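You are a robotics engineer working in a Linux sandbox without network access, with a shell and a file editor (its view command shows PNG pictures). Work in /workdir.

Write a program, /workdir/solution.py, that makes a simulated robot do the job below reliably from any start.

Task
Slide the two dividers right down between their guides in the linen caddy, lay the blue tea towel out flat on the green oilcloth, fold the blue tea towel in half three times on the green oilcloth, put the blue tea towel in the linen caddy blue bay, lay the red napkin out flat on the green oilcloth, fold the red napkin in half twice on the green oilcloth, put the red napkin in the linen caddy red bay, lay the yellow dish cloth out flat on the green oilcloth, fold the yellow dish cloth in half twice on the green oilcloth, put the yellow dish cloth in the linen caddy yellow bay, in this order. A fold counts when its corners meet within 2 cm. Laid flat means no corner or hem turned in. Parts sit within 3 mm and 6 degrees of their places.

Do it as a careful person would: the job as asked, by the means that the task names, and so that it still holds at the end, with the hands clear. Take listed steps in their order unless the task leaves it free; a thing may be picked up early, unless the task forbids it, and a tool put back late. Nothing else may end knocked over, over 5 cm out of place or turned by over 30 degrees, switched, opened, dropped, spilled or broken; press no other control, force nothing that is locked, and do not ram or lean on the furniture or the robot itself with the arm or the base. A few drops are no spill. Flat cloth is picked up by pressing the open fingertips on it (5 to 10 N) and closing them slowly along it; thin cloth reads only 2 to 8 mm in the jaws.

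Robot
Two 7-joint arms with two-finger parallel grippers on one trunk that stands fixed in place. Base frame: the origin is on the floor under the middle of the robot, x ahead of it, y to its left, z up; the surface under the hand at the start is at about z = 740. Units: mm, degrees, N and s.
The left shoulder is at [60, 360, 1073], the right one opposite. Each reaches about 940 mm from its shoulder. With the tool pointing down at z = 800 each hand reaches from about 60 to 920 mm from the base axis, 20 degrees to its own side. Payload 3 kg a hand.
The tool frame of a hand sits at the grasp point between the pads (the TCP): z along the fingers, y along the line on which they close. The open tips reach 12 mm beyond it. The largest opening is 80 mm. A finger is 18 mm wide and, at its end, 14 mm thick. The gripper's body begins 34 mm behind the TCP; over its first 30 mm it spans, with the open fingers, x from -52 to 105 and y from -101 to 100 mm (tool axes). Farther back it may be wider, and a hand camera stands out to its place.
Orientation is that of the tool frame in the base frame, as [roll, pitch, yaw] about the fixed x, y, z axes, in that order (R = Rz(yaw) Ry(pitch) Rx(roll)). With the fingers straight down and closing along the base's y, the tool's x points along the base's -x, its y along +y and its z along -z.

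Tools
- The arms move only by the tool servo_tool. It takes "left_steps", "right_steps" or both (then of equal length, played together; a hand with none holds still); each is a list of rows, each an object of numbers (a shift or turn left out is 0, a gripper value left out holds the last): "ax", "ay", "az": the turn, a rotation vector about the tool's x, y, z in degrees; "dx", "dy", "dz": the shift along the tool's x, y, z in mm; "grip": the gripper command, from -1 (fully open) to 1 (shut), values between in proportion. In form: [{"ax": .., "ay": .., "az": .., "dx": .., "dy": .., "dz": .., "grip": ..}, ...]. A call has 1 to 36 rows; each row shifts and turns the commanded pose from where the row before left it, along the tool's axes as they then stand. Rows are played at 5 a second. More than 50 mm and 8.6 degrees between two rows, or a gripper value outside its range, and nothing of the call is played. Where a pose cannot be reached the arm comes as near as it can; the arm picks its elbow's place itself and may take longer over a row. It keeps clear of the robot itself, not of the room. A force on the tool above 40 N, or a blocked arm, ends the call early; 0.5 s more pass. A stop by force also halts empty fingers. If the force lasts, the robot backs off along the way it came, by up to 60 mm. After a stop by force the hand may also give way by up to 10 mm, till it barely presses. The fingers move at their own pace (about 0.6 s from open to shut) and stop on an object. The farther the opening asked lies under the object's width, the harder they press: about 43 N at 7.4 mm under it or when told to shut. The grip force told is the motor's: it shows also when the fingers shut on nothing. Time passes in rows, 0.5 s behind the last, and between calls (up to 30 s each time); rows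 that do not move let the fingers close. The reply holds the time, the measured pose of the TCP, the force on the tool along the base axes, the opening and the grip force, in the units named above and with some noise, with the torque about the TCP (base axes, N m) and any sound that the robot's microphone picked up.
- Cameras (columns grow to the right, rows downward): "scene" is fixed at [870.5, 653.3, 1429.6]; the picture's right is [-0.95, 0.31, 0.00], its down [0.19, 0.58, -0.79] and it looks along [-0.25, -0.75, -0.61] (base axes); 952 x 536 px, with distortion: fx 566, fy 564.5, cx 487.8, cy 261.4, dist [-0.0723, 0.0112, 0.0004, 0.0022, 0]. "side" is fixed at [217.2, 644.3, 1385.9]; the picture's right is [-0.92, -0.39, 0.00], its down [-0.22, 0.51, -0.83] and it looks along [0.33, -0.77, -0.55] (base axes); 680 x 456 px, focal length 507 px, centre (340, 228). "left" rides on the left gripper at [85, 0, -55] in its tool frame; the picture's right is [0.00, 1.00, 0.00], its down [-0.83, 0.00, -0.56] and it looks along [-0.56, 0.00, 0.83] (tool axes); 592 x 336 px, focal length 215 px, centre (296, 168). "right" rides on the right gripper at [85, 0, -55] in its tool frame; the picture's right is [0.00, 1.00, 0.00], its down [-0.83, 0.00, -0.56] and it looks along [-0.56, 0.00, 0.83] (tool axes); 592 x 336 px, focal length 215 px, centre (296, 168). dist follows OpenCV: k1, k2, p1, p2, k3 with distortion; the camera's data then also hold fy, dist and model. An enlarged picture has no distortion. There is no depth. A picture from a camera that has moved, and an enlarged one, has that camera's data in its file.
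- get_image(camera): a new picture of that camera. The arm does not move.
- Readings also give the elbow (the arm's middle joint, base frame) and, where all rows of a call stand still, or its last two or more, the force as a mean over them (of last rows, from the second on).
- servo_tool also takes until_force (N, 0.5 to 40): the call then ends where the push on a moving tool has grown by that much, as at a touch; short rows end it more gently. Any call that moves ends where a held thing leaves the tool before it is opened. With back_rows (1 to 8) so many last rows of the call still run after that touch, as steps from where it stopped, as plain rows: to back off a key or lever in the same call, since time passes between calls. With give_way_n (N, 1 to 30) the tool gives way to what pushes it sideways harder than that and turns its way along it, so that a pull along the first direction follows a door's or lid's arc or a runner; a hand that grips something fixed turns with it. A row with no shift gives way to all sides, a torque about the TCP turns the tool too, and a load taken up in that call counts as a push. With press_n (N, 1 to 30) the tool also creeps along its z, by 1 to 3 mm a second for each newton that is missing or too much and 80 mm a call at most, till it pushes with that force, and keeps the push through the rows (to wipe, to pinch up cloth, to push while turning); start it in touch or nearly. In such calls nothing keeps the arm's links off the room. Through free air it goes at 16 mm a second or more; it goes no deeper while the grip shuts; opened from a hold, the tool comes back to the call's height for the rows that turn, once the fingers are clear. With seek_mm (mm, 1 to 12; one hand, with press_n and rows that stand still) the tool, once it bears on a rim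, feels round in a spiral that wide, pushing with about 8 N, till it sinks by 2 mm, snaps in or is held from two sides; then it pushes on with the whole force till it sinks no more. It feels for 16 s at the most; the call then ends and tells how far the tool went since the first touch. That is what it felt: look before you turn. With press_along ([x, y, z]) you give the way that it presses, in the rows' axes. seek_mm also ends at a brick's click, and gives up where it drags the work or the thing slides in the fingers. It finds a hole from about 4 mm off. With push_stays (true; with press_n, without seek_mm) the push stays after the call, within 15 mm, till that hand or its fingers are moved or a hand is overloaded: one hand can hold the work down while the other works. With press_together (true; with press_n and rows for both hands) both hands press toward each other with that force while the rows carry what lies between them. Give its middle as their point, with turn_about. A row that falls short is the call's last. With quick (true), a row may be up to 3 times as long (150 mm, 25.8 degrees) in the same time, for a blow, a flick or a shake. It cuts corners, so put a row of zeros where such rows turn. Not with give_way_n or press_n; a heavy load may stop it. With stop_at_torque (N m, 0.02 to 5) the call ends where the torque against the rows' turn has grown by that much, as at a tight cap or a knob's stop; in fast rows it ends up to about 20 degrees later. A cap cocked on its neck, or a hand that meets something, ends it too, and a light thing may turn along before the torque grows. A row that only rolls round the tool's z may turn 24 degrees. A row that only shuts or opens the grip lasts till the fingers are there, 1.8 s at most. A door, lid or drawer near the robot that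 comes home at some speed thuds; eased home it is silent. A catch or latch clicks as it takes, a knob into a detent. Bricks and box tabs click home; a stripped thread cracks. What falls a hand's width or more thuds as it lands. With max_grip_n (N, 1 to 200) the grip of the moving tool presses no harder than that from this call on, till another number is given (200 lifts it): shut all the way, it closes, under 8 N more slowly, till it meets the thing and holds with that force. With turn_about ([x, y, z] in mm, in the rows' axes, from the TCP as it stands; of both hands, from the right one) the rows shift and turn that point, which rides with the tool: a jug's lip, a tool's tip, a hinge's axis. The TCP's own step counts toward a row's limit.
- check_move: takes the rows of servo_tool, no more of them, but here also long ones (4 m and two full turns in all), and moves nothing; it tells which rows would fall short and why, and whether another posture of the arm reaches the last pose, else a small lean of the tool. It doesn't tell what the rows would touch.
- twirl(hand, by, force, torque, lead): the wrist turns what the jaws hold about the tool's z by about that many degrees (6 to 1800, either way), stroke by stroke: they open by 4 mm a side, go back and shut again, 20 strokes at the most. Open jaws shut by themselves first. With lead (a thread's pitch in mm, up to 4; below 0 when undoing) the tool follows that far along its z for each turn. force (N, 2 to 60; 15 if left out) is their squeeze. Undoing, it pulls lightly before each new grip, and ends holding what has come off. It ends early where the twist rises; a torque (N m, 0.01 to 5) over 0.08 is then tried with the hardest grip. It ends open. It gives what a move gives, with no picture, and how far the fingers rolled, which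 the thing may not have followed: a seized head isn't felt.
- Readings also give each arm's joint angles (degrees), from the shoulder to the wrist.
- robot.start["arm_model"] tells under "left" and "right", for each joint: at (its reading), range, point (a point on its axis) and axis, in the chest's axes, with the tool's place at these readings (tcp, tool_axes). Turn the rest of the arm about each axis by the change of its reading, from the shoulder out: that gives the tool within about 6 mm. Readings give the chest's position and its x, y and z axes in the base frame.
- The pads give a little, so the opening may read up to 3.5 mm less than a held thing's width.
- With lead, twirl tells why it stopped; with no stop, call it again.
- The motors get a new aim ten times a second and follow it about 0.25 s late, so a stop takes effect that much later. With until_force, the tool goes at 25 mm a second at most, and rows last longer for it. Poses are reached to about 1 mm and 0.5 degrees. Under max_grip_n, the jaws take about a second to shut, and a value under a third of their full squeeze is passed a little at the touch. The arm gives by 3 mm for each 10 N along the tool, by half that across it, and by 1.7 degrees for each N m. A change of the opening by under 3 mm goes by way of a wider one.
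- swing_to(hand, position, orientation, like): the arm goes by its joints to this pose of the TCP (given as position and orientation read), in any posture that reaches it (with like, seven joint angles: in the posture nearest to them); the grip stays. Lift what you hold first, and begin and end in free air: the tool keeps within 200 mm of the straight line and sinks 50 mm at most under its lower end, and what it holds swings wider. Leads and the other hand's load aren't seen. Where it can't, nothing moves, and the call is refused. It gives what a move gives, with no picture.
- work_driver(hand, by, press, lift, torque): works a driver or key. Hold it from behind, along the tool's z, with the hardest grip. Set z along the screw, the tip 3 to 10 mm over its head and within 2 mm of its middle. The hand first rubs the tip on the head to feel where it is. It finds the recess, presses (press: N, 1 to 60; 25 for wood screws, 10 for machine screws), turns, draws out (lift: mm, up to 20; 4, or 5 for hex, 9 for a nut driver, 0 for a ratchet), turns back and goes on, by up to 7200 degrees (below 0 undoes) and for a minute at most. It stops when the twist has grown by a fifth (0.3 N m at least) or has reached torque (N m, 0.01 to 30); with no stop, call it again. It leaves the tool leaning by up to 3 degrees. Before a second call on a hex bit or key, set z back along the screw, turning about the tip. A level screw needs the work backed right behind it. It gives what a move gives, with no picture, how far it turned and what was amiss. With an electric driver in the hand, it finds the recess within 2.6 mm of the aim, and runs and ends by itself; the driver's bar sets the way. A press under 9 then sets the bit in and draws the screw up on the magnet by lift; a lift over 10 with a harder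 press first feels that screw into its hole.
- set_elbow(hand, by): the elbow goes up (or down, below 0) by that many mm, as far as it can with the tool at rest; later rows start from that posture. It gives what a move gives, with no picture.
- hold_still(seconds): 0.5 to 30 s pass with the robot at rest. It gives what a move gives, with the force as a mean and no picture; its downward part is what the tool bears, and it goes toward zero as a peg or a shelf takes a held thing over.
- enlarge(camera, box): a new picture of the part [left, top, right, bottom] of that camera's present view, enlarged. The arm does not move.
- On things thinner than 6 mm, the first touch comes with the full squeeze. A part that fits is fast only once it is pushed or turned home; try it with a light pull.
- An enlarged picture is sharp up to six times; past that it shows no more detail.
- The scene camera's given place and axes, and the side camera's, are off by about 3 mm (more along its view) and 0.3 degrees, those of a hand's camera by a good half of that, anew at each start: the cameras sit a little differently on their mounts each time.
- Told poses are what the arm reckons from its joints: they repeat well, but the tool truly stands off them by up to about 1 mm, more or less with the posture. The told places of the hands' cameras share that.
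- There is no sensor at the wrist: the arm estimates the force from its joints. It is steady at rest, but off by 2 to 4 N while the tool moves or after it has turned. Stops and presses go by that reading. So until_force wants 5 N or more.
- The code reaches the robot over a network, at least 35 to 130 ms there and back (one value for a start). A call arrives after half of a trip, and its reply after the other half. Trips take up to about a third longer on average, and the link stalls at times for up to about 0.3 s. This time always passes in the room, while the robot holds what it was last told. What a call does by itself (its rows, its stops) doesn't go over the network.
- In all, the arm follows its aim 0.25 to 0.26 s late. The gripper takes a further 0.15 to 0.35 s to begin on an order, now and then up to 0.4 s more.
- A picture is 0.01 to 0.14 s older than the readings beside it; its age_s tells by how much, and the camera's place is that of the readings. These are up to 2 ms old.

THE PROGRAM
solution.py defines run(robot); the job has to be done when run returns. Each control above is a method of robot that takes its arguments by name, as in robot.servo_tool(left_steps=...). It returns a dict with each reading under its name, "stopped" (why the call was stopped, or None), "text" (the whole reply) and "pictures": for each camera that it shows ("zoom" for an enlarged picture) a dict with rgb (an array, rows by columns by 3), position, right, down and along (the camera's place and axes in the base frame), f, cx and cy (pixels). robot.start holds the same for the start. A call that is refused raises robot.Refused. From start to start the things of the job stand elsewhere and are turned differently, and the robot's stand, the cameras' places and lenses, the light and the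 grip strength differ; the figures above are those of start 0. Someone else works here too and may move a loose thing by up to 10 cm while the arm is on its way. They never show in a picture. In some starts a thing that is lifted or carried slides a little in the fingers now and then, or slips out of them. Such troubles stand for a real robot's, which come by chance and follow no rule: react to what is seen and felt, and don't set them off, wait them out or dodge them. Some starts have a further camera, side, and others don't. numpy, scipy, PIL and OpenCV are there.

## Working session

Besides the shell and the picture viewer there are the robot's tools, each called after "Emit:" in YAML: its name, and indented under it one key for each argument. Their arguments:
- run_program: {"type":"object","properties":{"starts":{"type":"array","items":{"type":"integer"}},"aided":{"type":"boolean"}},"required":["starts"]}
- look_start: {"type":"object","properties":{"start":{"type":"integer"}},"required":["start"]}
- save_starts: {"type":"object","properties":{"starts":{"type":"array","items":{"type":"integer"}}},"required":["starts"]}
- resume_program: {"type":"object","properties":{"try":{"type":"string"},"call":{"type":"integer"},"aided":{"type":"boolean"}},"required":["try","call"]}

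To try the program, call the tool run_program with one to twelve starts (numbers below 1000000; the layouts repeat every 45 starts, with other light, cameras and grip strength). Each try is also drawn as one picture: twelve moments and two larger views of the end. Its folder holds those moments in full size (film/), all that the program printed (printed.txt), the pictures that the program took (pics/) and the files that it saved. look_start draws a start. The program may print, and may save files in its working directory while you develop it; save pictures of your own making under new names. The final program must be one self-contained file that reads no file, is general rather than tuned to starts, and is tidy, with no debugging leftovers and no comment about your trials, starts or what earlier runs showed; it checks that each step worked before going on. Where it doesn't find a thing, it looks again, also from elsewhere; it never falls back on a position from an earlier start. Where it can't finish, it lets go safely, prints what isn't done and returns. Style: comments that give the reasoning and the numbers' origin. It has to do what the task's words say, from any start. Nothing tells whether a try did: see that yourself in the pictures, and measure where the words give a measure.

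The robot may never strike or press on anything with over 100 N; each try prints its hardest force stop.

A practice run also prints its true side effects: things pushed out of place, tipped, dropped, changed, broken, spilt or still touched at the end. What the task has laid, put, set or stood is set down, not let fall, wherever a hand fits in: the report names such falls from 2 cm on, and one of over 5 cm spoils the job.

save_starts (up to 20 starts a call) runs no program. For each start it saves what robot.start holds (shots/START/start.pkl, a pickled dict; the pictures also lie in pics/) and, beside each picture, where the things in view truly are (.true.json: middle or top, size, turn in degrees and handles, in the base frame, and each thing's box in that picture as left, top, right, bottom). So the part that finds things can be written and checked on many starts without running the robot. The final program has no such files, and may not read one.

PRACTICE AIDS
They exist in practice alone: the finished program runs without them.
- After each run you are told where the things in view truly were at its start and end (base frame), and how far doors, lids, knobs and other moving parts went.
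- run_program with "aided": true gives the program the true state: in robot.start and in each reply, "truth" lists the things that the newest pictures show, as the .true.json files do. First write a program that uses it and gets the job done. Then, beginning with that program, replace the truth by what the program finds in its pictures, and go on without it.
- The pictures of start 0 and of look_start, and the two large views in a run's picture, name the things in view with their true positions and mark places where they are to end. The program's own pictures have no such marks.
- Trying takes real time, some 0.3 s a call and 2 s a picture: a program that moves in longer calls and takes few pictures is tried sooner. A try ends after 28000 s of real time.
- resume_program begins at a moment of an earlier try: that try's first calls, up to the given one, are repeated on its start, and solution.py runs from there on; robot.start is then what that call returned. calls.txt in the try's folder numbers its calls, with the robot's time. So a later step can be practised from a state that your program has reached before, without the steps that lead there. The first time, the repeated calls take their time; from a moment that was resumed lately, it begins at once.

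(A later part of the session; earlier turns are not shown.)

Emit:
run_program:
  starts: [200,201,202,203,204,205,207,208,209,210,211,117]
  aided: true

```text
start 200: the program ran to its end; ended at 439 s after 253 calls; force stops 0; side effects: red napkin is still touched; picture: runs/078_start200/film.png
truly, at the start (base frame, mm): divider middle [810.0, -168.0, 769.0], turned 86.0 degrees; divider middle [860.0, -172.0, 769.0], turned 86.0 degrees; blue tea towel middle [624.0, -93.0, 759.0], its own corners [[606.0, -229.0, 750.0], [576.0, -111.0, 741.0], [646.0, 4.0, 741.0], [749.0, -137.0, 743.0]], 29% lying open; green oilcloth top [571.0, -90.0, 740.0], turned 90.0 degrees; linen caddy blue bay top [476.0, -445.0, 746.0], turned 90.0 degrees; red napkin middle [491.0, 202.0, 756.0], its own corners [[498.0, 127.0, 740.0], [579.0, 212.0, 745.0], [538.0, 331.0, 741.0], [406.0, 175.0, 741.0]], 33% lying open; linen caddy red bay top [814.0, -445.0, 746.0], turned 90.0 degrees; yellow dish cloth middle [773.0, 222.0, 759.0], its own corners [[870.0, 185.0, 758.0], [838.0, 237.0, 741.0], [750.0, 204.0, 781.0], [740.0, 134.0, 741.0]], 26% lying open; linen caddy yellow bay top [636.0, -445.0, 746.0], turned 90.0 degrees; linen caddy middle [654.0, -445.0, 762.0], turned -90.0 degrees; green baguette pizza middle [566.0, 461.0, 761.0], turned 88.0 degrees; serving board middle [566.0, 495.0, 746.0], turned 90.0 degrees; red baguette pizza middle [566.0, 529.0, 761.0], turned 93.0 degrees
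truly, at the end (base frame, mm): divider middle [810.0, -168.0, 769.0], turned 86.0 degrees; divider middle [860.0, -172.0, 769.0], turned 86.0 degrees; blue tea towel middle [629.0, -438.0, 781.0], its own corners [[691.0, -477.0, 747.0], [590.0, -450.0, 749.0], [652.0, -479.0, 747.0], [700.0, -428.0, 747.0]], 16% lying open; green oilcloth top [571.0, -90.0, 740.0], turned 90.0 degrees; linen caddy blue bay top [476.0, -445.0, 746.0], turned 90.0 degrees; red napkin middle [325.0, -130.0, 912.0], its own corners [[297.0, -277.0, 798.0], [341.0, -16.0, 767.0], [328.0, 33.0, 994.0], [351.0, -232.0, 973.0]], 9% lying open; linen caddy red bay top [814.0, -445.0, 746.0], turned 90.0 degrees; yellow dish cloth middle [773.0, 222.0, 759.0], its own corners [[870.0, 185.0, 758.0], [838.0, 237.0, 741.0], [750.0, 204.0, 781.0], [740.0, 134.0, 741.0]], 26% lying open; linen caddy yellow bay top [636.0, -445.0, 746.0], turned 90.0 degrees
truly, parts that move: pizza box inner wall turns from 90 (shut) to 0 (open) degrees: -0 at the start, -0 to -0 on the way, -0 at the end
Laying the red napkin out anew: stopped in row 1 (right hand): the held thing left the tool; the commanded pose is now the measured one.
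Laying the red napkin out anew: stopped in row 4 (left hand): the held thing left the tool; the commanded pose is now the measured one.
Laying the red napkin out anew: the pinch missed.

start 201: the program ran to its end; ended at 431 s after 256 calls; force stops 1, the hardest at 40 N; side effects: none; picture: runs/078_start201/film.png
truly, at the start (base frame, mm): divider middle [737.0, -182.0, 769.0], turned 115.0 degrees; divider middle [783.0, -161.0, 769.0], turned 115.0 degrees; blue tea towel middle [543.0, -86.0, 759.0], its own corners [[505.0, -220.0, 741.0], [495.0, -92.0, 741.0], [531.0, 3.0, 741.0], [699.0, -84.0, 742.0]], 31% lying open; linen caddy blue bay top [426.0, -445.0, 746.0], turned 90.0 degrees; red napkin middle [449.0, 225.0, 757.0], its own corners [[456.0, 135.0, 741.0], [545.0, 234.0, 767.0], [465.0, 357.0, 762.0], [364.0, 179.0, 741.0]], 33% lying open; linen caddy red bay top [764.0, -445.0, 746.0], turned 90.0 degrees; yellow dish cloth middle [717.0, 256.0, 756.0], its own corners [[811.0, 267.0, 749.0], [755.0, 297.0, 741.0], [645.0, 250.0, 742.0], [735.0, 147.0, 741.0]], 26% lying open; linen caddy yellow bay top [586.0, -445.0, 746.0], turned 90.0 degrees; linen caddy middle [604.0, -445.0, 762.0], turned -90.0 degrees; divider stand middle [760.0, -172.0, 750.0], turned 115.0 degrees
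truly, at the end (base frame, mm): divider middle [739.0, -181.0, 769.0], turned 115.0 degrees; divider middle [783.0, -161.0, 769.0], turned 115.0 degrees; blue tea towel middle [573.0, -449.0, 785.0], its own corners [[611.0, -496.0, 747.0], [555.0, -414.0, 748.0], [569.0, -384.0, 747.0], [624.0, -443.0, 747.0]], 15% lying open; green oilcloth top [521.0, -90.0, 740.0], turned 90.0 degrees; linen caddy blue bay top [426.0, -445.0, 746.0], turned 90.0 degrees; red napkin middle [505.0, -106.0, 751.0], its own corners [[530.0, -107.0, 741.0], [421.0, 72.0, 742.0], [665.0, -73.0, 747.0], [535.0, -269.0, 751.0]], 60% lying open; linen caddy red bay top [764.0, -445.0, 746.0], turned 90.0 degrees; yellow dish cloth middle [717.0, 256.0, 756.0], its own corners [[811.0, 267.0, 749.0], [755.0, 297.0, 741.0], [645.0, 250.0, 742.0], [735.0, 147.0, 741.0]], 26% lying open; linen caddy yellow bay top [586.0, -445.0, 746.0], turned 90.0 degrees; linen caddy middle [604.0, -445.0, 762.0], turned -90.0 degrees; divider stand middle [760.0, -172.0, 750.0], turned 115.0 degrees
truly, parts that move: pizza box inner wall turns from 90 (shut) to 0 (open) degrees: -0 at the start, -0 to -0 on the way, -0 at the end; pizza box wall top turns from 90 (shut) to 0 (open) degrees: -0 at the start, -0 to -0 on the way, -0 at the end; pizza box front wall turns from 90 (shut) to 0 (open) degrees: -0 at the start, -0 to -0 on the way, -0 at the end

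start 202: the program ran to its end; ended at 448 s after 265 calls; force stops 1, the hardest at 40 N; side effects: red napkin is still touched; picture: runs/078_start202/film.png
truly, at the start (base frame, mm): divider middle [809.0, -134.0, 769.0], turned 58.0 degrees; divider middle [851.0, -161.0, 769.0], turned 58.0 degrees; blue tea towel middle [576.0, -64.0, 762.0], its own corners [[574.0, -177.0, 746.0], [530.0, -70.0, 741.0], [585.0, 50.0, 743.0], [723.0, -58.0, 744.0]], 23% lying open; green oilcloth top [571.0, -40.0, 740.0], turned 90.0 degrees; linen caddy blue bay top [476.0, -395.0, 746.0], turned 90.0 degrees; red napkin middle [494.0, 280.0, 756.0], its own corners [[500.0, 211.0, 741.0], [569.0, 328.0, 758.0], [515.0, 414.0, 741.0], [415.0, 235.0, 741.0]], 33% lying open; linen caddy red bay top [814.0, -395.0, 746.0], turned 90.0 degrees; yellow dish cloth middle [753.0, 314.0, 756.0], its own corners [[845.0, 342.0, 749.0], [796.0, 354.0, 742.0], [758.0, 268.0, 765.0], [755.0, 202.0, 746.0]], 24% lying open; linen caddy yellow bay top [636.0, -395.0, 746.0], turned 90.0 degrees; linen caddy middle [654.0, -395.0, 762.0], turned -90.0 degrees; divider stand middle [830.0, -147.0, 750.0], turned 58.0 degrees; green baguette pizza middle [566.0, 511.0, 761.0], turned 88.0 degrees
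truly, at the end (base frame, mm): divider middle [814.0, -135.0, 769.0], turned 59.0 degrees; divider middle [854.0, -160.0, 769.0], turned 59.0 degrees; blue tea towel middle [623.0, -394.0, 777.0], its own corners [[605.0, -478.0, 748.0], [586.0, -364.0, 747.0], [625.0, -385.0, 747.0], [709.0, -388.0, 751.0]], 16% lying open; green oilcloth top [571.0, -40.0, 740.0], turned 90.0 degrees; linen caddy blue bay top [476.0, -395.0, 746.0], turned 90.0 degrees; red napkin middle [550.0, -44.0, 742.0], its own corners [[693.0, -193.0, 747.0], [691.0, 85.0, 751.0], [409.0, 101.0, 741.0], [432.0, -156.0, 743.0]], 96% lying open; linen caddy red bay top [814.0, -395.0, 746.0], turned 90.0 degrees; yellow dish cloth middle [753.0, 314.0, 756.0], its own corners [[845.0, 342.0, 749.0], [796.0, 354.0, 742.0], [758.0, 268.0, 765.0], [755.0, 202.0, 746.0]], 24% lying open; linen caddy yellow bay top [636.0, -395.0, 746.0], turned 90.0 degrees; linen caddy middle [654.0, -395.0, 762.0], turned -90.0 degrees; divider stand middle [833.0, -147.0, 750.0], turned 59.0 degrees; green baguette pizza middle [566.0, 511.0, 761.0], turned 88.0 degrees; serving board middle [566.0, 545.0, 746.0], turned 90.0 degrees; red baguette pizza middle [566.0, 579.0, 761.0], turned 93.0 degrees
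truly, parts that move: pizza box inner wall turns from 90 (shut) to 0 (open) degrees: -0 at the start, -0 to -0 on the way, -0 at the end

start 203: the program ran to its end; ended at 462 s after 273 calls; force stops 1, the hardest at 40 N; side effects: red napkin is still touched; picture: runs/078_start203/film.png
truly, at the start (base frame, mm): divider middle [789.0, -250.0, 769.0], turned 97.0 degrees; divider middle [839.0, -244.0, 769.0], turned 97.0 degrees; blue tea towel middle [580.0, -132.0, 760.0], its own corners [[587.0, -253.0, 750.0], [531.0, -157.0, 741.0], [535.0, -32.0, 750.0], [718.0, -145.0, 744.0]], 26% lying open; green oilcloth top [521.0, -140.0, 740.0], turned 90.0 degrees; linen caddy blue bay top [426.0, -495.0, 746.0], turned 90.0 degrees; red napkin middle [435.0, 163.0, 759.0], its own corners [[454.0, 109.0, 741.0], [503.0, 212.0, 761.0], [437.0, 303.0, 741.0], [349.0, 146.0, 748.0]], 37% lying open; linen caddy red bay top [764.0, -495.0, 746.0], turned 90.0 degrees; yellow dish cloth middle [672.0, 233.0, 755.0], its own corners [[773.0, 238.0, 749.0], [704.0, 286.0, 742.0], [600.0, 168.0, 741.0], [700.0, 118.0, 759.0]], 38% lying open; linen caddy yellow bay top [586.0, -495.0, 746.0], turned 90.0 degrees; green baguette pizza middle [516.0, 411.0, 761.0], turned 88.0 degrees; linen caddy middle [604.0, -495.0, 762.0], turned -90.0 degrees; serving board middle [516.0, 445.0, 746.0], turned 90.0 degrees; red baguette pizza middle [516.0, 479.0, 761.0], turned 93.0 degrees; divider stand middle [814.0, -247.0, 750.0], turned 97.0 degrees
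truly, at the end (base frame, mm): divider middle [789.0, -250.0, 769.0], turned 97.0 degrees; divider middle [839.0, -244.0, 769.0], turned 97.0 degrees; blue tea towel middle [588.0, -491.0, 776.0], its own corners [[564.0, -566.0, 747.0], [558.0, -504.0, 749.0], [618.0, -438.0, 747.0], [641.0, -495.0, 747.0]], 18% lying open; green oilcloth top [521.0, -140.0, 740.0], turned 90.0 degrees; linen caddy blue bay top [426.0, -495.0, 746.0], turned 90.0 degrees; red napkin middle [611.0, -316.0, 994.0], its own corners [[610.0, -282.0, 935.0], [674.0, -245.0, 986.0], [697.0, -297.0, 989.0], [683.0, -328.0, 992.0]], 12% lying open; linen caddy red bay top [764.0, -495.0, 746.0], turned 90.0 degrees; yellow dish cloth middle [672.0, 233.0, 755.0], its own corners [[773.0, 238.0, 749.0], [704.0, 286.0, 742.0], [600.0, 168.0, 741.0], [700.0, 118.0, 759.0]], 38% lying open; linen caddy middle [604.0, -495.0, 762.0], turned -90.0 degrees; divider stand middle [814.0, -247.0, 750.0], turned 97.0 degrees; green baguette pizza middle [516.0, 411.0, 761.0], turned 88.0 degrees; serving board middle [516.0, 445.0, 746.0], turned 90.0 degrees; red baguette pizza middle [516.0, 479.0, 761.0], turned 93.0 degrees
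truly, parts that move: pizza box inner wall turns from 90 (shut) to 0 (open) degrees: -0 at the start, -0 to -0 on the way, -0 at the end; pizza box wall top turns from 90 (shut) to 0 (open) degrees: -0 at the start, -0 to -0 on the way, -0 at the end
Laying the red napkin out anew: the pinch missed.

start 204: the program ran to its end; ended at 402 s after 233 calls; force stops 4, the hardest at 40 N; side effects: red napkin is still touched; picture: runs/078_start204/film.png
truly, at the start (base frame, mm): divider middle [822.0, -61.0, 769.0], turned 71.0 degrees; divider middle [870.0, -78.0, 769.0], turned 71.0 degrees; blue tea towel middle [574.0, -101.0, 756.0], its own corners [[535.0, -224.0, 744.0], [519.0, -111.0, 741.0], [612.0, -17.0, 741.0], [693.0, -159.0, 743.0]], 30% lying open; green oilcloth top [571.0, -90.0, 740.0], turned 90.0 degrees; linen caddy blue bay top [476.0, -445.0, 746.0], turned 90.0 degrees; red napkin middle [509.0, 222.0, 756.0], its own corners [[539.0, 142.0, 741.0], [581.0, 248.0, 763.0], [507.0, 366.0, 741.0], [391.0, 170.0, 741.0]], 34% lying open; linen caddy red bay top [814.0, -445.0, 746.0], turned 90.0 degrees; yellow dish cloth middle [727.0, 198.0, 759.0], its own corners [[829.0, 225.0, 744.0], [768.0, 240.0, 741.0], [723.0, 181.0, 802.0], [755.0, 91.0, 749.0]], 27% lying open; linen caddy yellow bay top [636.0, -445.0, 746.0], turned 90.0 degrees; linen caddy middle [654.0, -445.0, 762.0], turned -90.0 degrees; green baguette pizza middle [566.0, 461.0, 761.0], turned 88.0 degrees; serving board middle [566.0, 495.0, 746.0], turned 90.0 degrees; divider stand middle [846.0, -70.0, 750.0], turned 71.0 degrees; red baguette pizza middle [566.0, 529.0, 761.0], turned 93.0 degrees
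truly, at the end (base frame, mm): divider middle [822.0, -61.0, 769.0], turned 71.0 degrees; divider middle [870.0, -78.0, 769.0], turned 71.0 degrees; blue tea towel middle [622.0, -435.0, 779.0], its own corners [[610.0, -515.0, 749.0], [575.0, -390.0, 747.0], [617.0, -475.0, 747.0], [679.0, -484.0, 749.0]], 15% lying open; green oilcloth top [571.0, -90.0, 740.0], turned 90.0 degrees; linen caddy blue bay top [476.0, -445.0, 746.0], turned 90.0 degrees; red napkin middle [503.0, -84.0, 752.0], its own corners [[495.0, 64.0, 770.0], [648.0, -87.0, 741.0], [493.0, -270.0, 761.0], [552.0, -62.0, 741.0]], 41% lying open; linen caddy red bay top [814.0, -445.0, 746.0], turned 90.0 degrees; yellow dish cloth middle [726.0, 196.0, 757.0], its own corners [[829.0, 225.0, 743.0], [768.0, 240.0, 741.0], [726.0, 179.0, 791.0], [756.0, 90.0, 745.0]], 28% lying open; linen caddy yellow bay top [636.0, -445.0, 746.0], turned 90.0 degrees; linen caddy middle [654.0, -445.0, 762.0], turned -90.0 degrees; divider stand middle [846.0, -70.0, 750.0], turned 71.0 degrees; green baguette pizza middle [566.0, 461.0, 761.0], turned 88.0 degrees
Laying the red napkin out anew: the cloth slipped out.
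Laying the red napkin out anew: stopped in row 7 (left hand): the force on the tool passed its limit at 40 N (the readings are from after the stop); the commanded pose is now the measured one.

start 205: the program ran to its end; ended at 507 s after 293 calls; force stops 1, the hardest at 40 N; side effects: red napkin is still touched; picture: runs/078_start205/film.png
truly, at the start (base frame, mm): divider middle [811.0, -196.0, 769.0], turned 65.0 degrees; divider middle [856.0, -217.0, 769.0], turned 65.0 degrees; blue tea towel middle [578.0, -101.0, 760.0], its own corners [[538.0, -215.0, 741.0], [509.0, -92.0, 741.0], [642.0, -18.0, 741.0], [703.0, -141.0, 741.0]], 25% lying open; green oilcloth top [571.0, -90.0, 740.0], turned 90.0 degrees; linen caddy blue bay top [476.0, -445.0, 746.0], turned 90.0 degrees; red napkin middle [494.0, 221.0, 758.0], its own corners [[509.0, 120.0, 741.0], [576.0, 211.0, 767.0], [524.0, 349.0, 741.0], [407.0, 183.0, 741.0]], 31% lying open; linen caddy red bay top [814.0, -445.0, 746.0], turned 90.0 degrees; yellow dish cloth middle [733.0, 219.0, 753.0], its own corners [[851.0, 206.0, 746.0], [799.0, 231.0, 741.0], [650.0, 177.0, 741.0], [729.0, 105.0, 743.0]], 40% lying open; linen caddy yellow bay top [636.0, -445.0, 746.0], turned 90.0 degrees; linen caddy middle [654.0, -445.0, 762.0], turned -90.0 degrees; divider stand middle [834.0, -207.0, 750.0], turned 65.0 degrees; green baguette pizza middle [566.0, 461.0, 761.0], turned 88.0 degrees; serving board middle [566.0, 495.0, 746.0], turned 90.0 degrees; red baguette pizza middle [566.0, 529.0, 761.0], turned 93.0 degrees
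truly, at the end (base frame, mm): divider middle [811.0, -196.0, 769.0], turned 65.0 degrees; divider middle [856.0, -217.0, 769.0], turned 65.0 degrees; blue tea towel middle [635.0, -440.0, 778.0], its own corners [[629.0, -479.0, 747.0], [573.0, -398.0, 747.0], [686.0, -457.0, 747.0], [729.0, -462.0, 747.0]], 17% lying open; green oilcloth top [571.0, -90.0, 740.0], turned 90.0 degrees; linen caddy blue bay top [476.0, -445.0, 746.0], turned 90.0 degrees; red napkin middle [550.0, -96.0, 821.0], its own corners [[550.0, 51.0, 752.0], [543.0, -241.0, 754.0], [553.0, -234.0, 755.0], [550.0, 48.0, 752.0]], 8% lying open; linen caddy red bay top [814.0, -445.0, 746.0], turned 90.0 degrees; yellow dish cloth middle [733.0, 219.0, 753.0], its own corners [[851.0, 206.0, 746.0], [799.0, 231.0, 741.0], [650.0, 177.0, 741.0], [730.0, 105.0, 743.0]], 40% lying open; linen caddy yellow bay top [636.0, -445.0, 746.0], turned 90.0 degrees; linen caddy middle [654.0, -445.0, 762.0], turned -90.0 degrees; divider stand middle [834.0, -207.0, 750.0], turned 65.0 degrees
truly, parts that move: pizza box inner wall turns from 90 (shut) to 0 (open) degrees: -0 at the start, -0 to -0 on the way, -0 at the end; pizza box wall top turns from 90 (shut) to 0 (open) degrees: -0 at the start, -0 to -0 on the way, -0 at the end; pizza box front wall turns from 90 (shut) to 0 (open) degrees: -0 at the start, -0 to -0 on the way, -0 at the end

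start 207: the program ran to its end; ended at 456 s after 256 calls; force stops 0; side effects: red napkin is still touched; picture: runs/078_start207/film.png
truly, at the start (base frame, mm): divider middle [797.0, -247.0, 769.0], turned 68.0 degrees; divider middle [843.0, -266.0, 769.0], turned 68.0 degrees; blue tea towel middle [515.0, -112.0, 761.0], its own corners [[476.0, -211.0, 747.0], [477.0, -111.0, 741.0], [505.0, -13.0, 741.0], [603.0, -208.0, 743.0]], 22% lying open; green oilcloth top [521.0, -140.0, 740.0], turned 90.0 degrees; linen caddy blue bay top [426.0, -495.0, 746.0], turned 90.0 degrees; red napkin middle [451.0, 225.0, 757.0], its own corners [[459.0, 177.0, 741.0], [540.0, 240.0, 756.0], [474.0, 364.0, 741.0], [346.0, 191.0, 741.0]], 34% lying open; linen caddy red bay top [764.0, -495.0, 746.0], turned 90.0 degrees; yellow dish cloth middle [719.0, 204.0, 755.0], its own corners [[819.0, 237.0, 752.0], [763.0, 243.0, 741.0], [719.0, 162.0, 767.0], [717.0, 86.0, 747.0]], 28% lying open; linen caddy yellow bay top [586.0, -495.0, 746.0], turned 90.0 degrees; linen caddy middle [604.0, -495.0, 762.0], turned -90.0 degrees; green baguette pizza middle [516.0, 411.0, 761.0], turned 88.0 degrees; divider stand middle [820.0, -256.0, 750.0], turned 68.0 degrees
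truly, at the end (base frame, mm): divider middle [797.0, -247.0, 769.0], turned 68.0 degrees; divider middle [843.0, -266.0, 769.0], turned 68.0 degrees; blue tea towel middle [576.0, -489.0, 776.0], its own corners [[552.0, -541.0, 747.0], [561.0, -453.0, 747.0], [601.0, -476.0, 747.0], [614.0, -536.0, 747.0]], 19% lying open; green oilcloth top [521.0, -140.0, 740.0], turned 90.0 degrees; linen caddy blue bay top [426.0, -495.0, 746.0], turned 90.0 degrees; red napkin middle [517.0, -143.0, 742.0], its own corners [[391.0, -289.0, 741.0], [645.0, -289.0, 741.0], [644.0, 6.0, 741.0], [392.0, 4.0, 748.0]], 89% lying open; linen caddy red bay top [764.0, -495.0, 746.0], turned 90.0 degrees; yellow dish cloth middle [719.0, 204.0, 755.0], its own corners [[819.0, 237.0, 752.0], [763.0, 243.0, 741.0], [719.0, 162.0, 767.0], [717.0, 86.0, 747.0]], 28% lying open; linen caddy yellow bay top [586.0, -495.0, 746.0], turned 90.0 degrees; linen caddy middle [604.0, -495.0, 762.0], turned -90.0 degrees; divider stand middle [820.0, -256.0, 750.0], turned 68.0 degrees; green baguette pizza middle [516.0, 411.0, 761.0], turned 88.0 degrees
truly, parts that move: pizza box inner wall turns from 90 (shut) to 0 (open) degrees: -0 at the start, -0 to -0 on the way, -0 at the end; pizza box wall top turns from 90 (shut) to 0 (open) degrees: -0 at the start, -0 to -0 on the way, -0 at the end; pizza box front wall turns from 90 (shut) to 0 (open) degrees: -0 at the start, -0 to -0 on the way, -0 at the end

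start 208: the program ran to its end; ended at 395 s after 238 calls; force stops 5, the hardest at 40 N; side effects: red napkin is still touched; picture: runs/078_start208/film.png
truly, at the start (base frame, mm): divider middle [782.0, -223.0, 769.0], turned 57.0 degrees; divider middle [823.0, -250.0, 769.0], turned 57.0 degrees; blue tea towel middle [504.0, -95.0, 759.0], its own corners [[516.0, -228.0, 751.0], [485.0, -133.0, 741.0], [504.0, 21.0, 741.0], [632.0, -118.0, 744.0]], 27% lying open; green oilcloth top [521.0, -140.0, 740.0], turned 90.0 degrees; linen caddy blue bay top [426.0, -495.0, 746.0], turned 90.0 degrees; red napkin middle [450.0, 211.0, 760.0], its own corners [[454.0, 161.0, 741.0], [532.0, 240.0, 751.0], [450.0, 330.0, 741.0], [344.0, 181.0, 741.0]], 26% lying open; linen caddy red bay top [764.0, -495.0, 746.0], turned 90.0 degrees; yellow dish cloth middle [729.0, 234.0, 751.0], its own corners [[842.0, 231.0, 751.0], [795.0, 253.0, 741.0], [634.0, 198.0, 741.0], [727.0, 112.0, 742.0]], 42% lying open; linen caddy yellow bay top [586.0, -495.0, 746.0], turned 90.0 degrees; linen caddy middle [604.0, -495.0, 762.0], turned -90.0 degrees; divider stand middle [802.0, -237.0, 750.0], turned 57.0 degrees; green baguette pizza middle [516.0, 411.0, 761.0], turned 88.0 degrees
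truly, at the end (base frame, mm): divider middle [782.0, -223.0, 769.0], turned 57.0 degrees; divider middle [823.0, -250.0, 769.0], turned 57.0 degrees; blue tea towel middle [570.0, -491.0, 771.0], its own corners [[582.0, -552.0, 747.0], [553.0, -541.0, 748.0], [607.0, -503.0, 747.0], [656.0, -506.0, 749.0]], 20% lying open; green oilcloth top [521.0, -140.0, 740.0], turned 90.0 degrees; linen caddy blue bay top [426.0, -495.0, 746.0], turned 90.0 degrees; red napkin middle [259.0, -138.0, 951.0], its own corners [[259.0, -129.0, 820.0], [270.0, -345.0, 988.0], [233.0, -139.0, 863.0], [256.0, 38.0, 982.0]], 27% lying open; linen caddy red bay top [764.0, -495.0, 746.0], turned 90.0 degrees; yellow dish cloth middle [729.0, 234.0, 751.0], its own corners [[842.0, 231.0, 751.0], [795.0, 253.0, 741.0], [634.0, 198.0, 741.0], [727.0, 112.0, 742.0]], 42% lying open; linen caddy yellow bay top [586.0, -495.0, 746.0], turned 90.0 degrees; linen caddy middle [604.0, -495.0, 762.0], turned -90.0 degrees
truly, parts that move: pizza box inner wall turns from 90 (shut) to 0 (open) degrees: -0 at the start, -0 to -0 on the way, -0 at the end; pizza box wall top turns from 90 (shut) to 0 (open) degrees: -0 at the start, -0 to -0 on the way, -0 at the end; pizza box left front ear turns from 90 (shut) to 0 (open) degrees: -0 at the start, -0 to -0 on the way, -0 at the end

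start 209: the program ran to its end; ended at 403 s after 227 calls; force stops 1, the hardest at 40 N; side effects: none; picture: runs/078_start209/film.png
truly, at the start (base frame, mm): divider middle [785.0, -145.0, 769.0], turned 73.0 degrees; divider middle [833.0, -160.0, 769.0], turned 73.0 degrees; blue tea towel middle [555.0, -49.0, 762.0], its own corners [[526.0, -179.0, 745.0], [508.0, -65.0, 741.0], [589.0, 26.0, 741.0], [626.0, -114.0, 752.0]], 26% lying open; green oilcloth top [521.0, -40.0, 740.0], turned 90.0 degrees; linen caddy blue bay top [426.0, -395.0, 746.0], turned 90.0 degrees; red napkin middle [455.0, 229.0, 756.0], its own corners [[463.0, 180.0, 741.0], [545.0, 257.0, 764.0], [454.0, 359.0, 741.0], [348.0, 197.0, 741.0]], 32% lying open; linen caddy red bay top [764.0, -395.0, 746.0], turned 90.0 degrees; yellow dish cloth middle [705.0, 264.0, 754.0], its own corners [[817.0, 304.0, 746.0], [759.0, 303.0, 741.0], [567.0, 241.0, 741.0], [720.0, 151.0, 742.0]], 41% lying open; linen caddy yellow bay top [586.0, -395.0, 746.0], turned 90.0 degrees; linen caddy middle [604.0, -395.0, 762.0], turned -90.0 degrees; green baguette pizza middle [516.0, 511.0, 761.0], turned 88.0 degrees; serving board middle [516.0, 545.0, 746.0], turned 90.0 degrees; red baguette pizza middle [516.0, 579.0, 761.0], turned 93.0 degrees; divider stand middle [809.0, -152.0, 750.0], turned 73.0 degrees
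truly, at the end (base frame, mm): divider middle [785.0, -145.0, 769.0], turned 73.0 degrees; divider middle [833.0, -160.0, 769.0], turned 73.0 degrees; blue tea towel middle [582.0, -407.0, 780.0], its own corners [[631.0, -448.0, 749.0], [601.0, -423.0, 751.0], [613.0, -411.0, 747.0], [635.0, -433.0, 747.0]], 17% lying open; green oilcloth top [521.0, -40.0, 740.0], turned 90.0 degrees; linen caddy blue bay top [426.0, -395.0, 746.0], turned 90.0 degrees; red napkin middle [379.0, -43.0, 727.0], its own corners [[514.0, -191.0, 741.0], [308.0, -168.0, 678.0], [302.0, 104.0, 663.0], [514.0, 101.0, 741.0]], 75% lying open; linen caddy red bay top [764.0, -395.0, 746.0], turned 90.0 degrees; yellow dish cloth middle [705.0, 264.0, 754.0], its own corners [[817.0, 304.0, 746.0], [759.0, 303.0, 741.0], [567.0, 241.0, 741.0], [720.0, 151.0, 742.0]], 41% lying open; linen caddy yellow bay top [586.0, -395.0, 746.0], turned 90.0 degrees; linen caddy middle [604.0, -395.0, 762.0], turned -90.0 degrees; divider stand middle [809.0, -152.0, 750.0], turned 73.0 degrees

start 210: the program ran to its end; ended at 400 s after 234 calls; force stops 0; side effects: red napkin is still touched; picture: runs/078_start210/film.png
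truly, at the start (base frame, mm): divider middle [839.0, -219.0, 769.0], turned 104.0 degrees; divider middle [887.0, -207.0, 769.0], turned 104.0 degrees; blue tea towel middle [550.0, -68.0, 759.0], its own corners [[501.0, -170.0, 747.0], [479.0, -66.0, 741.0], [539.0, 29.0, 741.0], [664.0, -146.0, 773.0]], 28% lying open; green oilcloth top [571.0, -90.0, 740.0], turned 90.0 degrees; linen caddy blue bay top [476.0, -445.0, 746.0], turned 90.0 degrees; red napkin middle [501.0, 231.0, 758.0], its own corners [[513.0, 190.0, 741.0], [564.0, 281.0, 757.0], [508.0, 374.0, 741.0], [432.0, 215.0, 741.0]], 39% lying open; linen caddy red bay top [814.0, -445.0, 746.0], turned 90.0 degrees; yellow dish cloth middle [753.0, 254.0, 759.0], its own corners [[856.0, 293.0, 745.0], [779.0, 308.0, 741.0], [713.0, 201.0, 752.0], [775.0, 163.0, 741.0]], 26% lying open; linen caddy yellow bay top [636.0, -445.0, 746.0], turned 90.0 degrees; linen caddy middle [654.0, -445.0, 762.0], turned -90.0 degrees; green baguette pizza middle [566.0, 461.0, 761.0], turned 88.0 degrees; divider stand middle [863.0, -213.0, 750.0], turned 104.0 degrees; serving board middle [566.0, 495.0, 746.0], turned 90.0 degrees; red baguette pizza middle [566.0, 529.0, 761.0], turned 93.0 degrees
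truly, at the end (base frame, mm): divider middle [839.0, -219.0, 769.0], turned 104.0 degrees; divider middle [887.0, -207.0, 769.0], turned 104.0 degrees; blue tea towel middle [625.0, -444.0, 782.0], its own corners [[614.0, -504.0, 747.0], [577.0, -445.0, 747.0], [633.0, -402.0, 747.0], [663.0, -453.0, 749.0]], 16% lying open; green oilcloth top [571.0, -90.0, 740.0], turned 90.0 degrees; linen caddy blue bay top [476.0, -445.0, 746.0], turned 90.0 degrees; red napkin middle [490.0, -91.0, 742.0], its own corners [[638.0, -24.0, 741.0], [634.0, -25.0, 748.0], [344.0, -26.0, 742.0], [348.0, -25.0, 734.0]], 52% lying open; linen caddy red bay top [814.0, -445.0, 746.0], turned 90.0 degrees; yellow dish cloth middle [753.0, 254.0, 759.0], its own corners [[856.0, 293.0, 745.0], [779.0, 308.0, 741.0], [713.0, 201.0, 752.0], [775.0, 163.0, 741.0]], 26% lying open; linen caddy yellow bay top [636.0, -445.0, 746.0], turned 90.0 degrees; linen caddy middle [654.0, -445.0, 762.0], turned -90.0 degrees; divider stand middle [863.0, -213.0, 750.0], turned 104.0 degrees; green baguette pizza middle [566.0, 461.0, 761.0], turned 88.0 degrees; serving board middle [566.0, 495.0, 746.0], turned 90.0 degrees; red baguette pizza middle [566.0, 529.0, 761.0], turned 93.0 degrees
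truly, parts that move: pizza box inner wall turns from 90 (shut) to 0 (open) degrees: -0 at the start, -0 to -0 on the way, -0 at the end; pizza box wall top turns from 90 (shut) to 0 (open) degrees: -0 at the start, -0 to -0 on the way, -0 at the end

start 211: the program ran to its end; ended at 456 s after 266 calls; force stops 1, the hardest at 40 N; side effects: none; picture: runs/078_start211/film.png
truly, at the start (base frame, mm): divider middle [779.0, -234.0, 769.0], turned 116.0 degrees; divider middle [824.0, -212.0, 769.0], turned 116.0 degrees; blue tea towel middle [489.0, -119.0, 761.0], its own corners [[473.0, -244.0, 741.0], [442.0, -129.0, 741.0], [484.0, -18.0, 741.0], [511.0, -158.0, 795.0]], 26% lying open; green oilcloth top [521.0, -140.0, 740.0], turned 90.0 degrees; linen caddy blue bay top [426.0, -495.0, 746.0], turned 90.0 degrees; red napkin middle [451.0, 205.0, 758.0], its own corners [[463.0, 152.0, 742.0], [521.0, 255.0, 750.0], [416.0, 339.0, 741.0], [348.0, 129.0, 741.0]], 34% lying open; linen caddy red bay top [764.0, -495.0, 746.0], turned 90.0 degrees; yellow dish cloth middle [702.0, 213.0, 753.0], its own corners [[801.0, 252.0, 748.0], [750.0, 266.0, 741.0], [645.0, 134.0, 741.0], [710.0, 112.0, 742.0]], 32% lying open; linen caddy yellow bay top [586.0, -495.0, 746.0], turned 90.0 degrees; linen caddy middle [604.0, -495.0, 762.0], turned -90.0 degrees; green baguette pizza middle [516.0, 411.0, 761.0], turned 88.0 degrees
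truly, at the end (base frame, mm): divider middle [779.0, -234.0, 769.0], turned 116.0 degrees; divider middle [824.0, -212.0, 769.0], turned 116.0 degrees; blue tea towel middle [582.0, -481.0, 774.0], its own corners [[596.0, -541.0, 747.0], [528.0, -491.0, 751.0], [623.0, -484.0, 747.0], [645.0, -495.0, 775.0]], 17% lying open; green oilcloth top [521.0, -140.0, 740.0], turned 90.0 degrees; linen caddy blue bay top [426.0, -495.0, 746.0], turned 90.0 degrees; red napkin middle [497.0, -144.0, 742.0], its own corners [[619.0, 0.0, 741.0], [354.0, 5.0, 743.0], [351.0, -290.0, 741.0], [629.0, -265.0, 761.0]], 92% lying open; linen caddy red bay top [764.0, -495.0, 746.0], turned 90.0 degrees; yellow dish cloth middle [702.0, 213.0, 753.0], its own corners [[801.0, 252.0, 748.0], [750.0, 266.0, 741.0], [645.0, 134.0, 741.0], [710.0, 112.0, 742.0]], 32% lying open; linen caddy yellow bay top [586.0, -495.0, 746.0], turned 90.0 degrees; linen caddy middle [604.0, -495.0, 762.0], turned -90.0 degrees; divider stand middle [801.0, -223.0, 750.0], turned 116.0 degrees
truly, parts that move: pizza box inner wall turns from 90 (shut) to 0 (open) degrees: -0 at the start, -0 to -0 on the way, -0 at the end; pizza box wall top turns from 90 (shut) to 0 (open) degrees: -0 at the start, -0 to -0 on the way, -0 at the end; pizza box front wall turns from 90 (shut) to 0 (open) degrees: -0 at the start, -0 to -0 on the way, -0 at the end
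Laying the red napkin out anew: stopped in row 4 (right hand): the held thing left the tool; the commanded pose is now the measured one.

start 117: the program ran to its end; ended at 515 s after 310 calls; force stops 7, the hardest at 40 N; side effects: none; picture: runs/078_start117/film.png
truly, at the start (base frame, mm): divider middle [797.0, -247.0, 769.0], turned 68.0 degrees; divider middle [844.0, -265.0, 769.0], turned 68.0 degrees; blue tea towel middle [515.0, -111.0, 761.0], its own corners [[477.0, -211.0, 747.0], [477.0, -111.0, 741.0], [505.0, -13.0, 741.0], [603.0, -208.0, 743.0]], 22% lying open; green oilcloth top [521.0, -140.0, 740.0], turned 90.0 degrees; linen caddy blue bay top [426.0, -495.0, 746.0], turned 90.0 degrees; red napkin middle [450.0, 225.0, 757.0], its own corners [[459.0, 177.0, 741.0], [540.0, 241.0, 756.0], [474.0, 364.0, 741.0], [346.0, 191.0, 741.0]], 34% lying open; linen caddy red bay top [764.0, -495.0, 746.0], turned 90.0 degrees; yellow dish cloth middle [719.0, 204.0, 755.0], its own corners [[819.0, 237.0, 752.0], [763.0, 243.0, 741.0], [719.0, 162.0, 767.0], [717.0, 86.0, 747.0]], 28% lying open; linen caddy yellow bay top [586.0, -495.0, 746.0], turned 90.0 degrees; linen caddy middle [604.0, -495.0, 762.0], turned -90.0 degrees; green baguette pizza middle [516.0, 411.0, 761.0], turned 88.0 degrees; divider stand middle [820.0, -256.0, 750.0], turned 68.0 degrees
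truly, at the end (base frame, mm): divider middle [797.0, -247.0, 769.0], turned 68.0 degrees; divider middle [844.0, -265.0, 769.0], turned 68.0 degrees; blue tea towel middle [573.0, -482.0, 775.0], its own corners [[542.0, -517.0, 747.0], [537.0, -447.0, 750.0], [527.0, -477.0, 750.0], [576.0, -543.0, 747.0]], 18% lying open; green oilcloth top [521.0, -140.0, 740.0], turned 90.0 degrees; linen caddy blue bay top [426.0, -495.0, 746.0], turned 90.0 degrees; red napkin middle [507.0, -146.0, 741.0], its own corners [[360.0, -1.0, 741.0], [363.0, -284.0, 744.0], [656.0, -292.0, 741.0], [654.0, -1.0, 741.0]], 99% lying open; linen caddy red bay top [764.0, -495.0, 746.0], turned 90.0 degrees; yellow dish cloth middle [719.0, 204.0, 755.0], its own corners [[819.0, 237.0, 752.0], [763.0, 243.0, 741.0], [719.0, 162.0, 767.0], [717.0, 86.0, 747.0]], 28% lying open; linen caddy yellow bay top [586.0, -495.0, 746.0], turned 90.0 degrees; linen caddy middle [604.0, -495.0, 762.0], turned -90.0 degrees; divider stand middle [820.0, -256.0, 750.0], turned 68.0 degrees; green baguette pizza middle [516.0, 411.0, 761.0], turned 88.0 degrees
truly, parts that move: pizza box inner wall turns from 90 (shut) to 0 (open) degrees: -0 at the start, -0 to -0 on the way, -0 at the end; pizza box wall top turns from 90 (shut) to 0 (open) degrees: -0 at the start, -0 to -0 on the way, -0 at the end; pizza box left front ear turns from 90 (shut) to 0 (open) degrees: -0 at the start, -0 to -0 on the way, -0 at the end
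```

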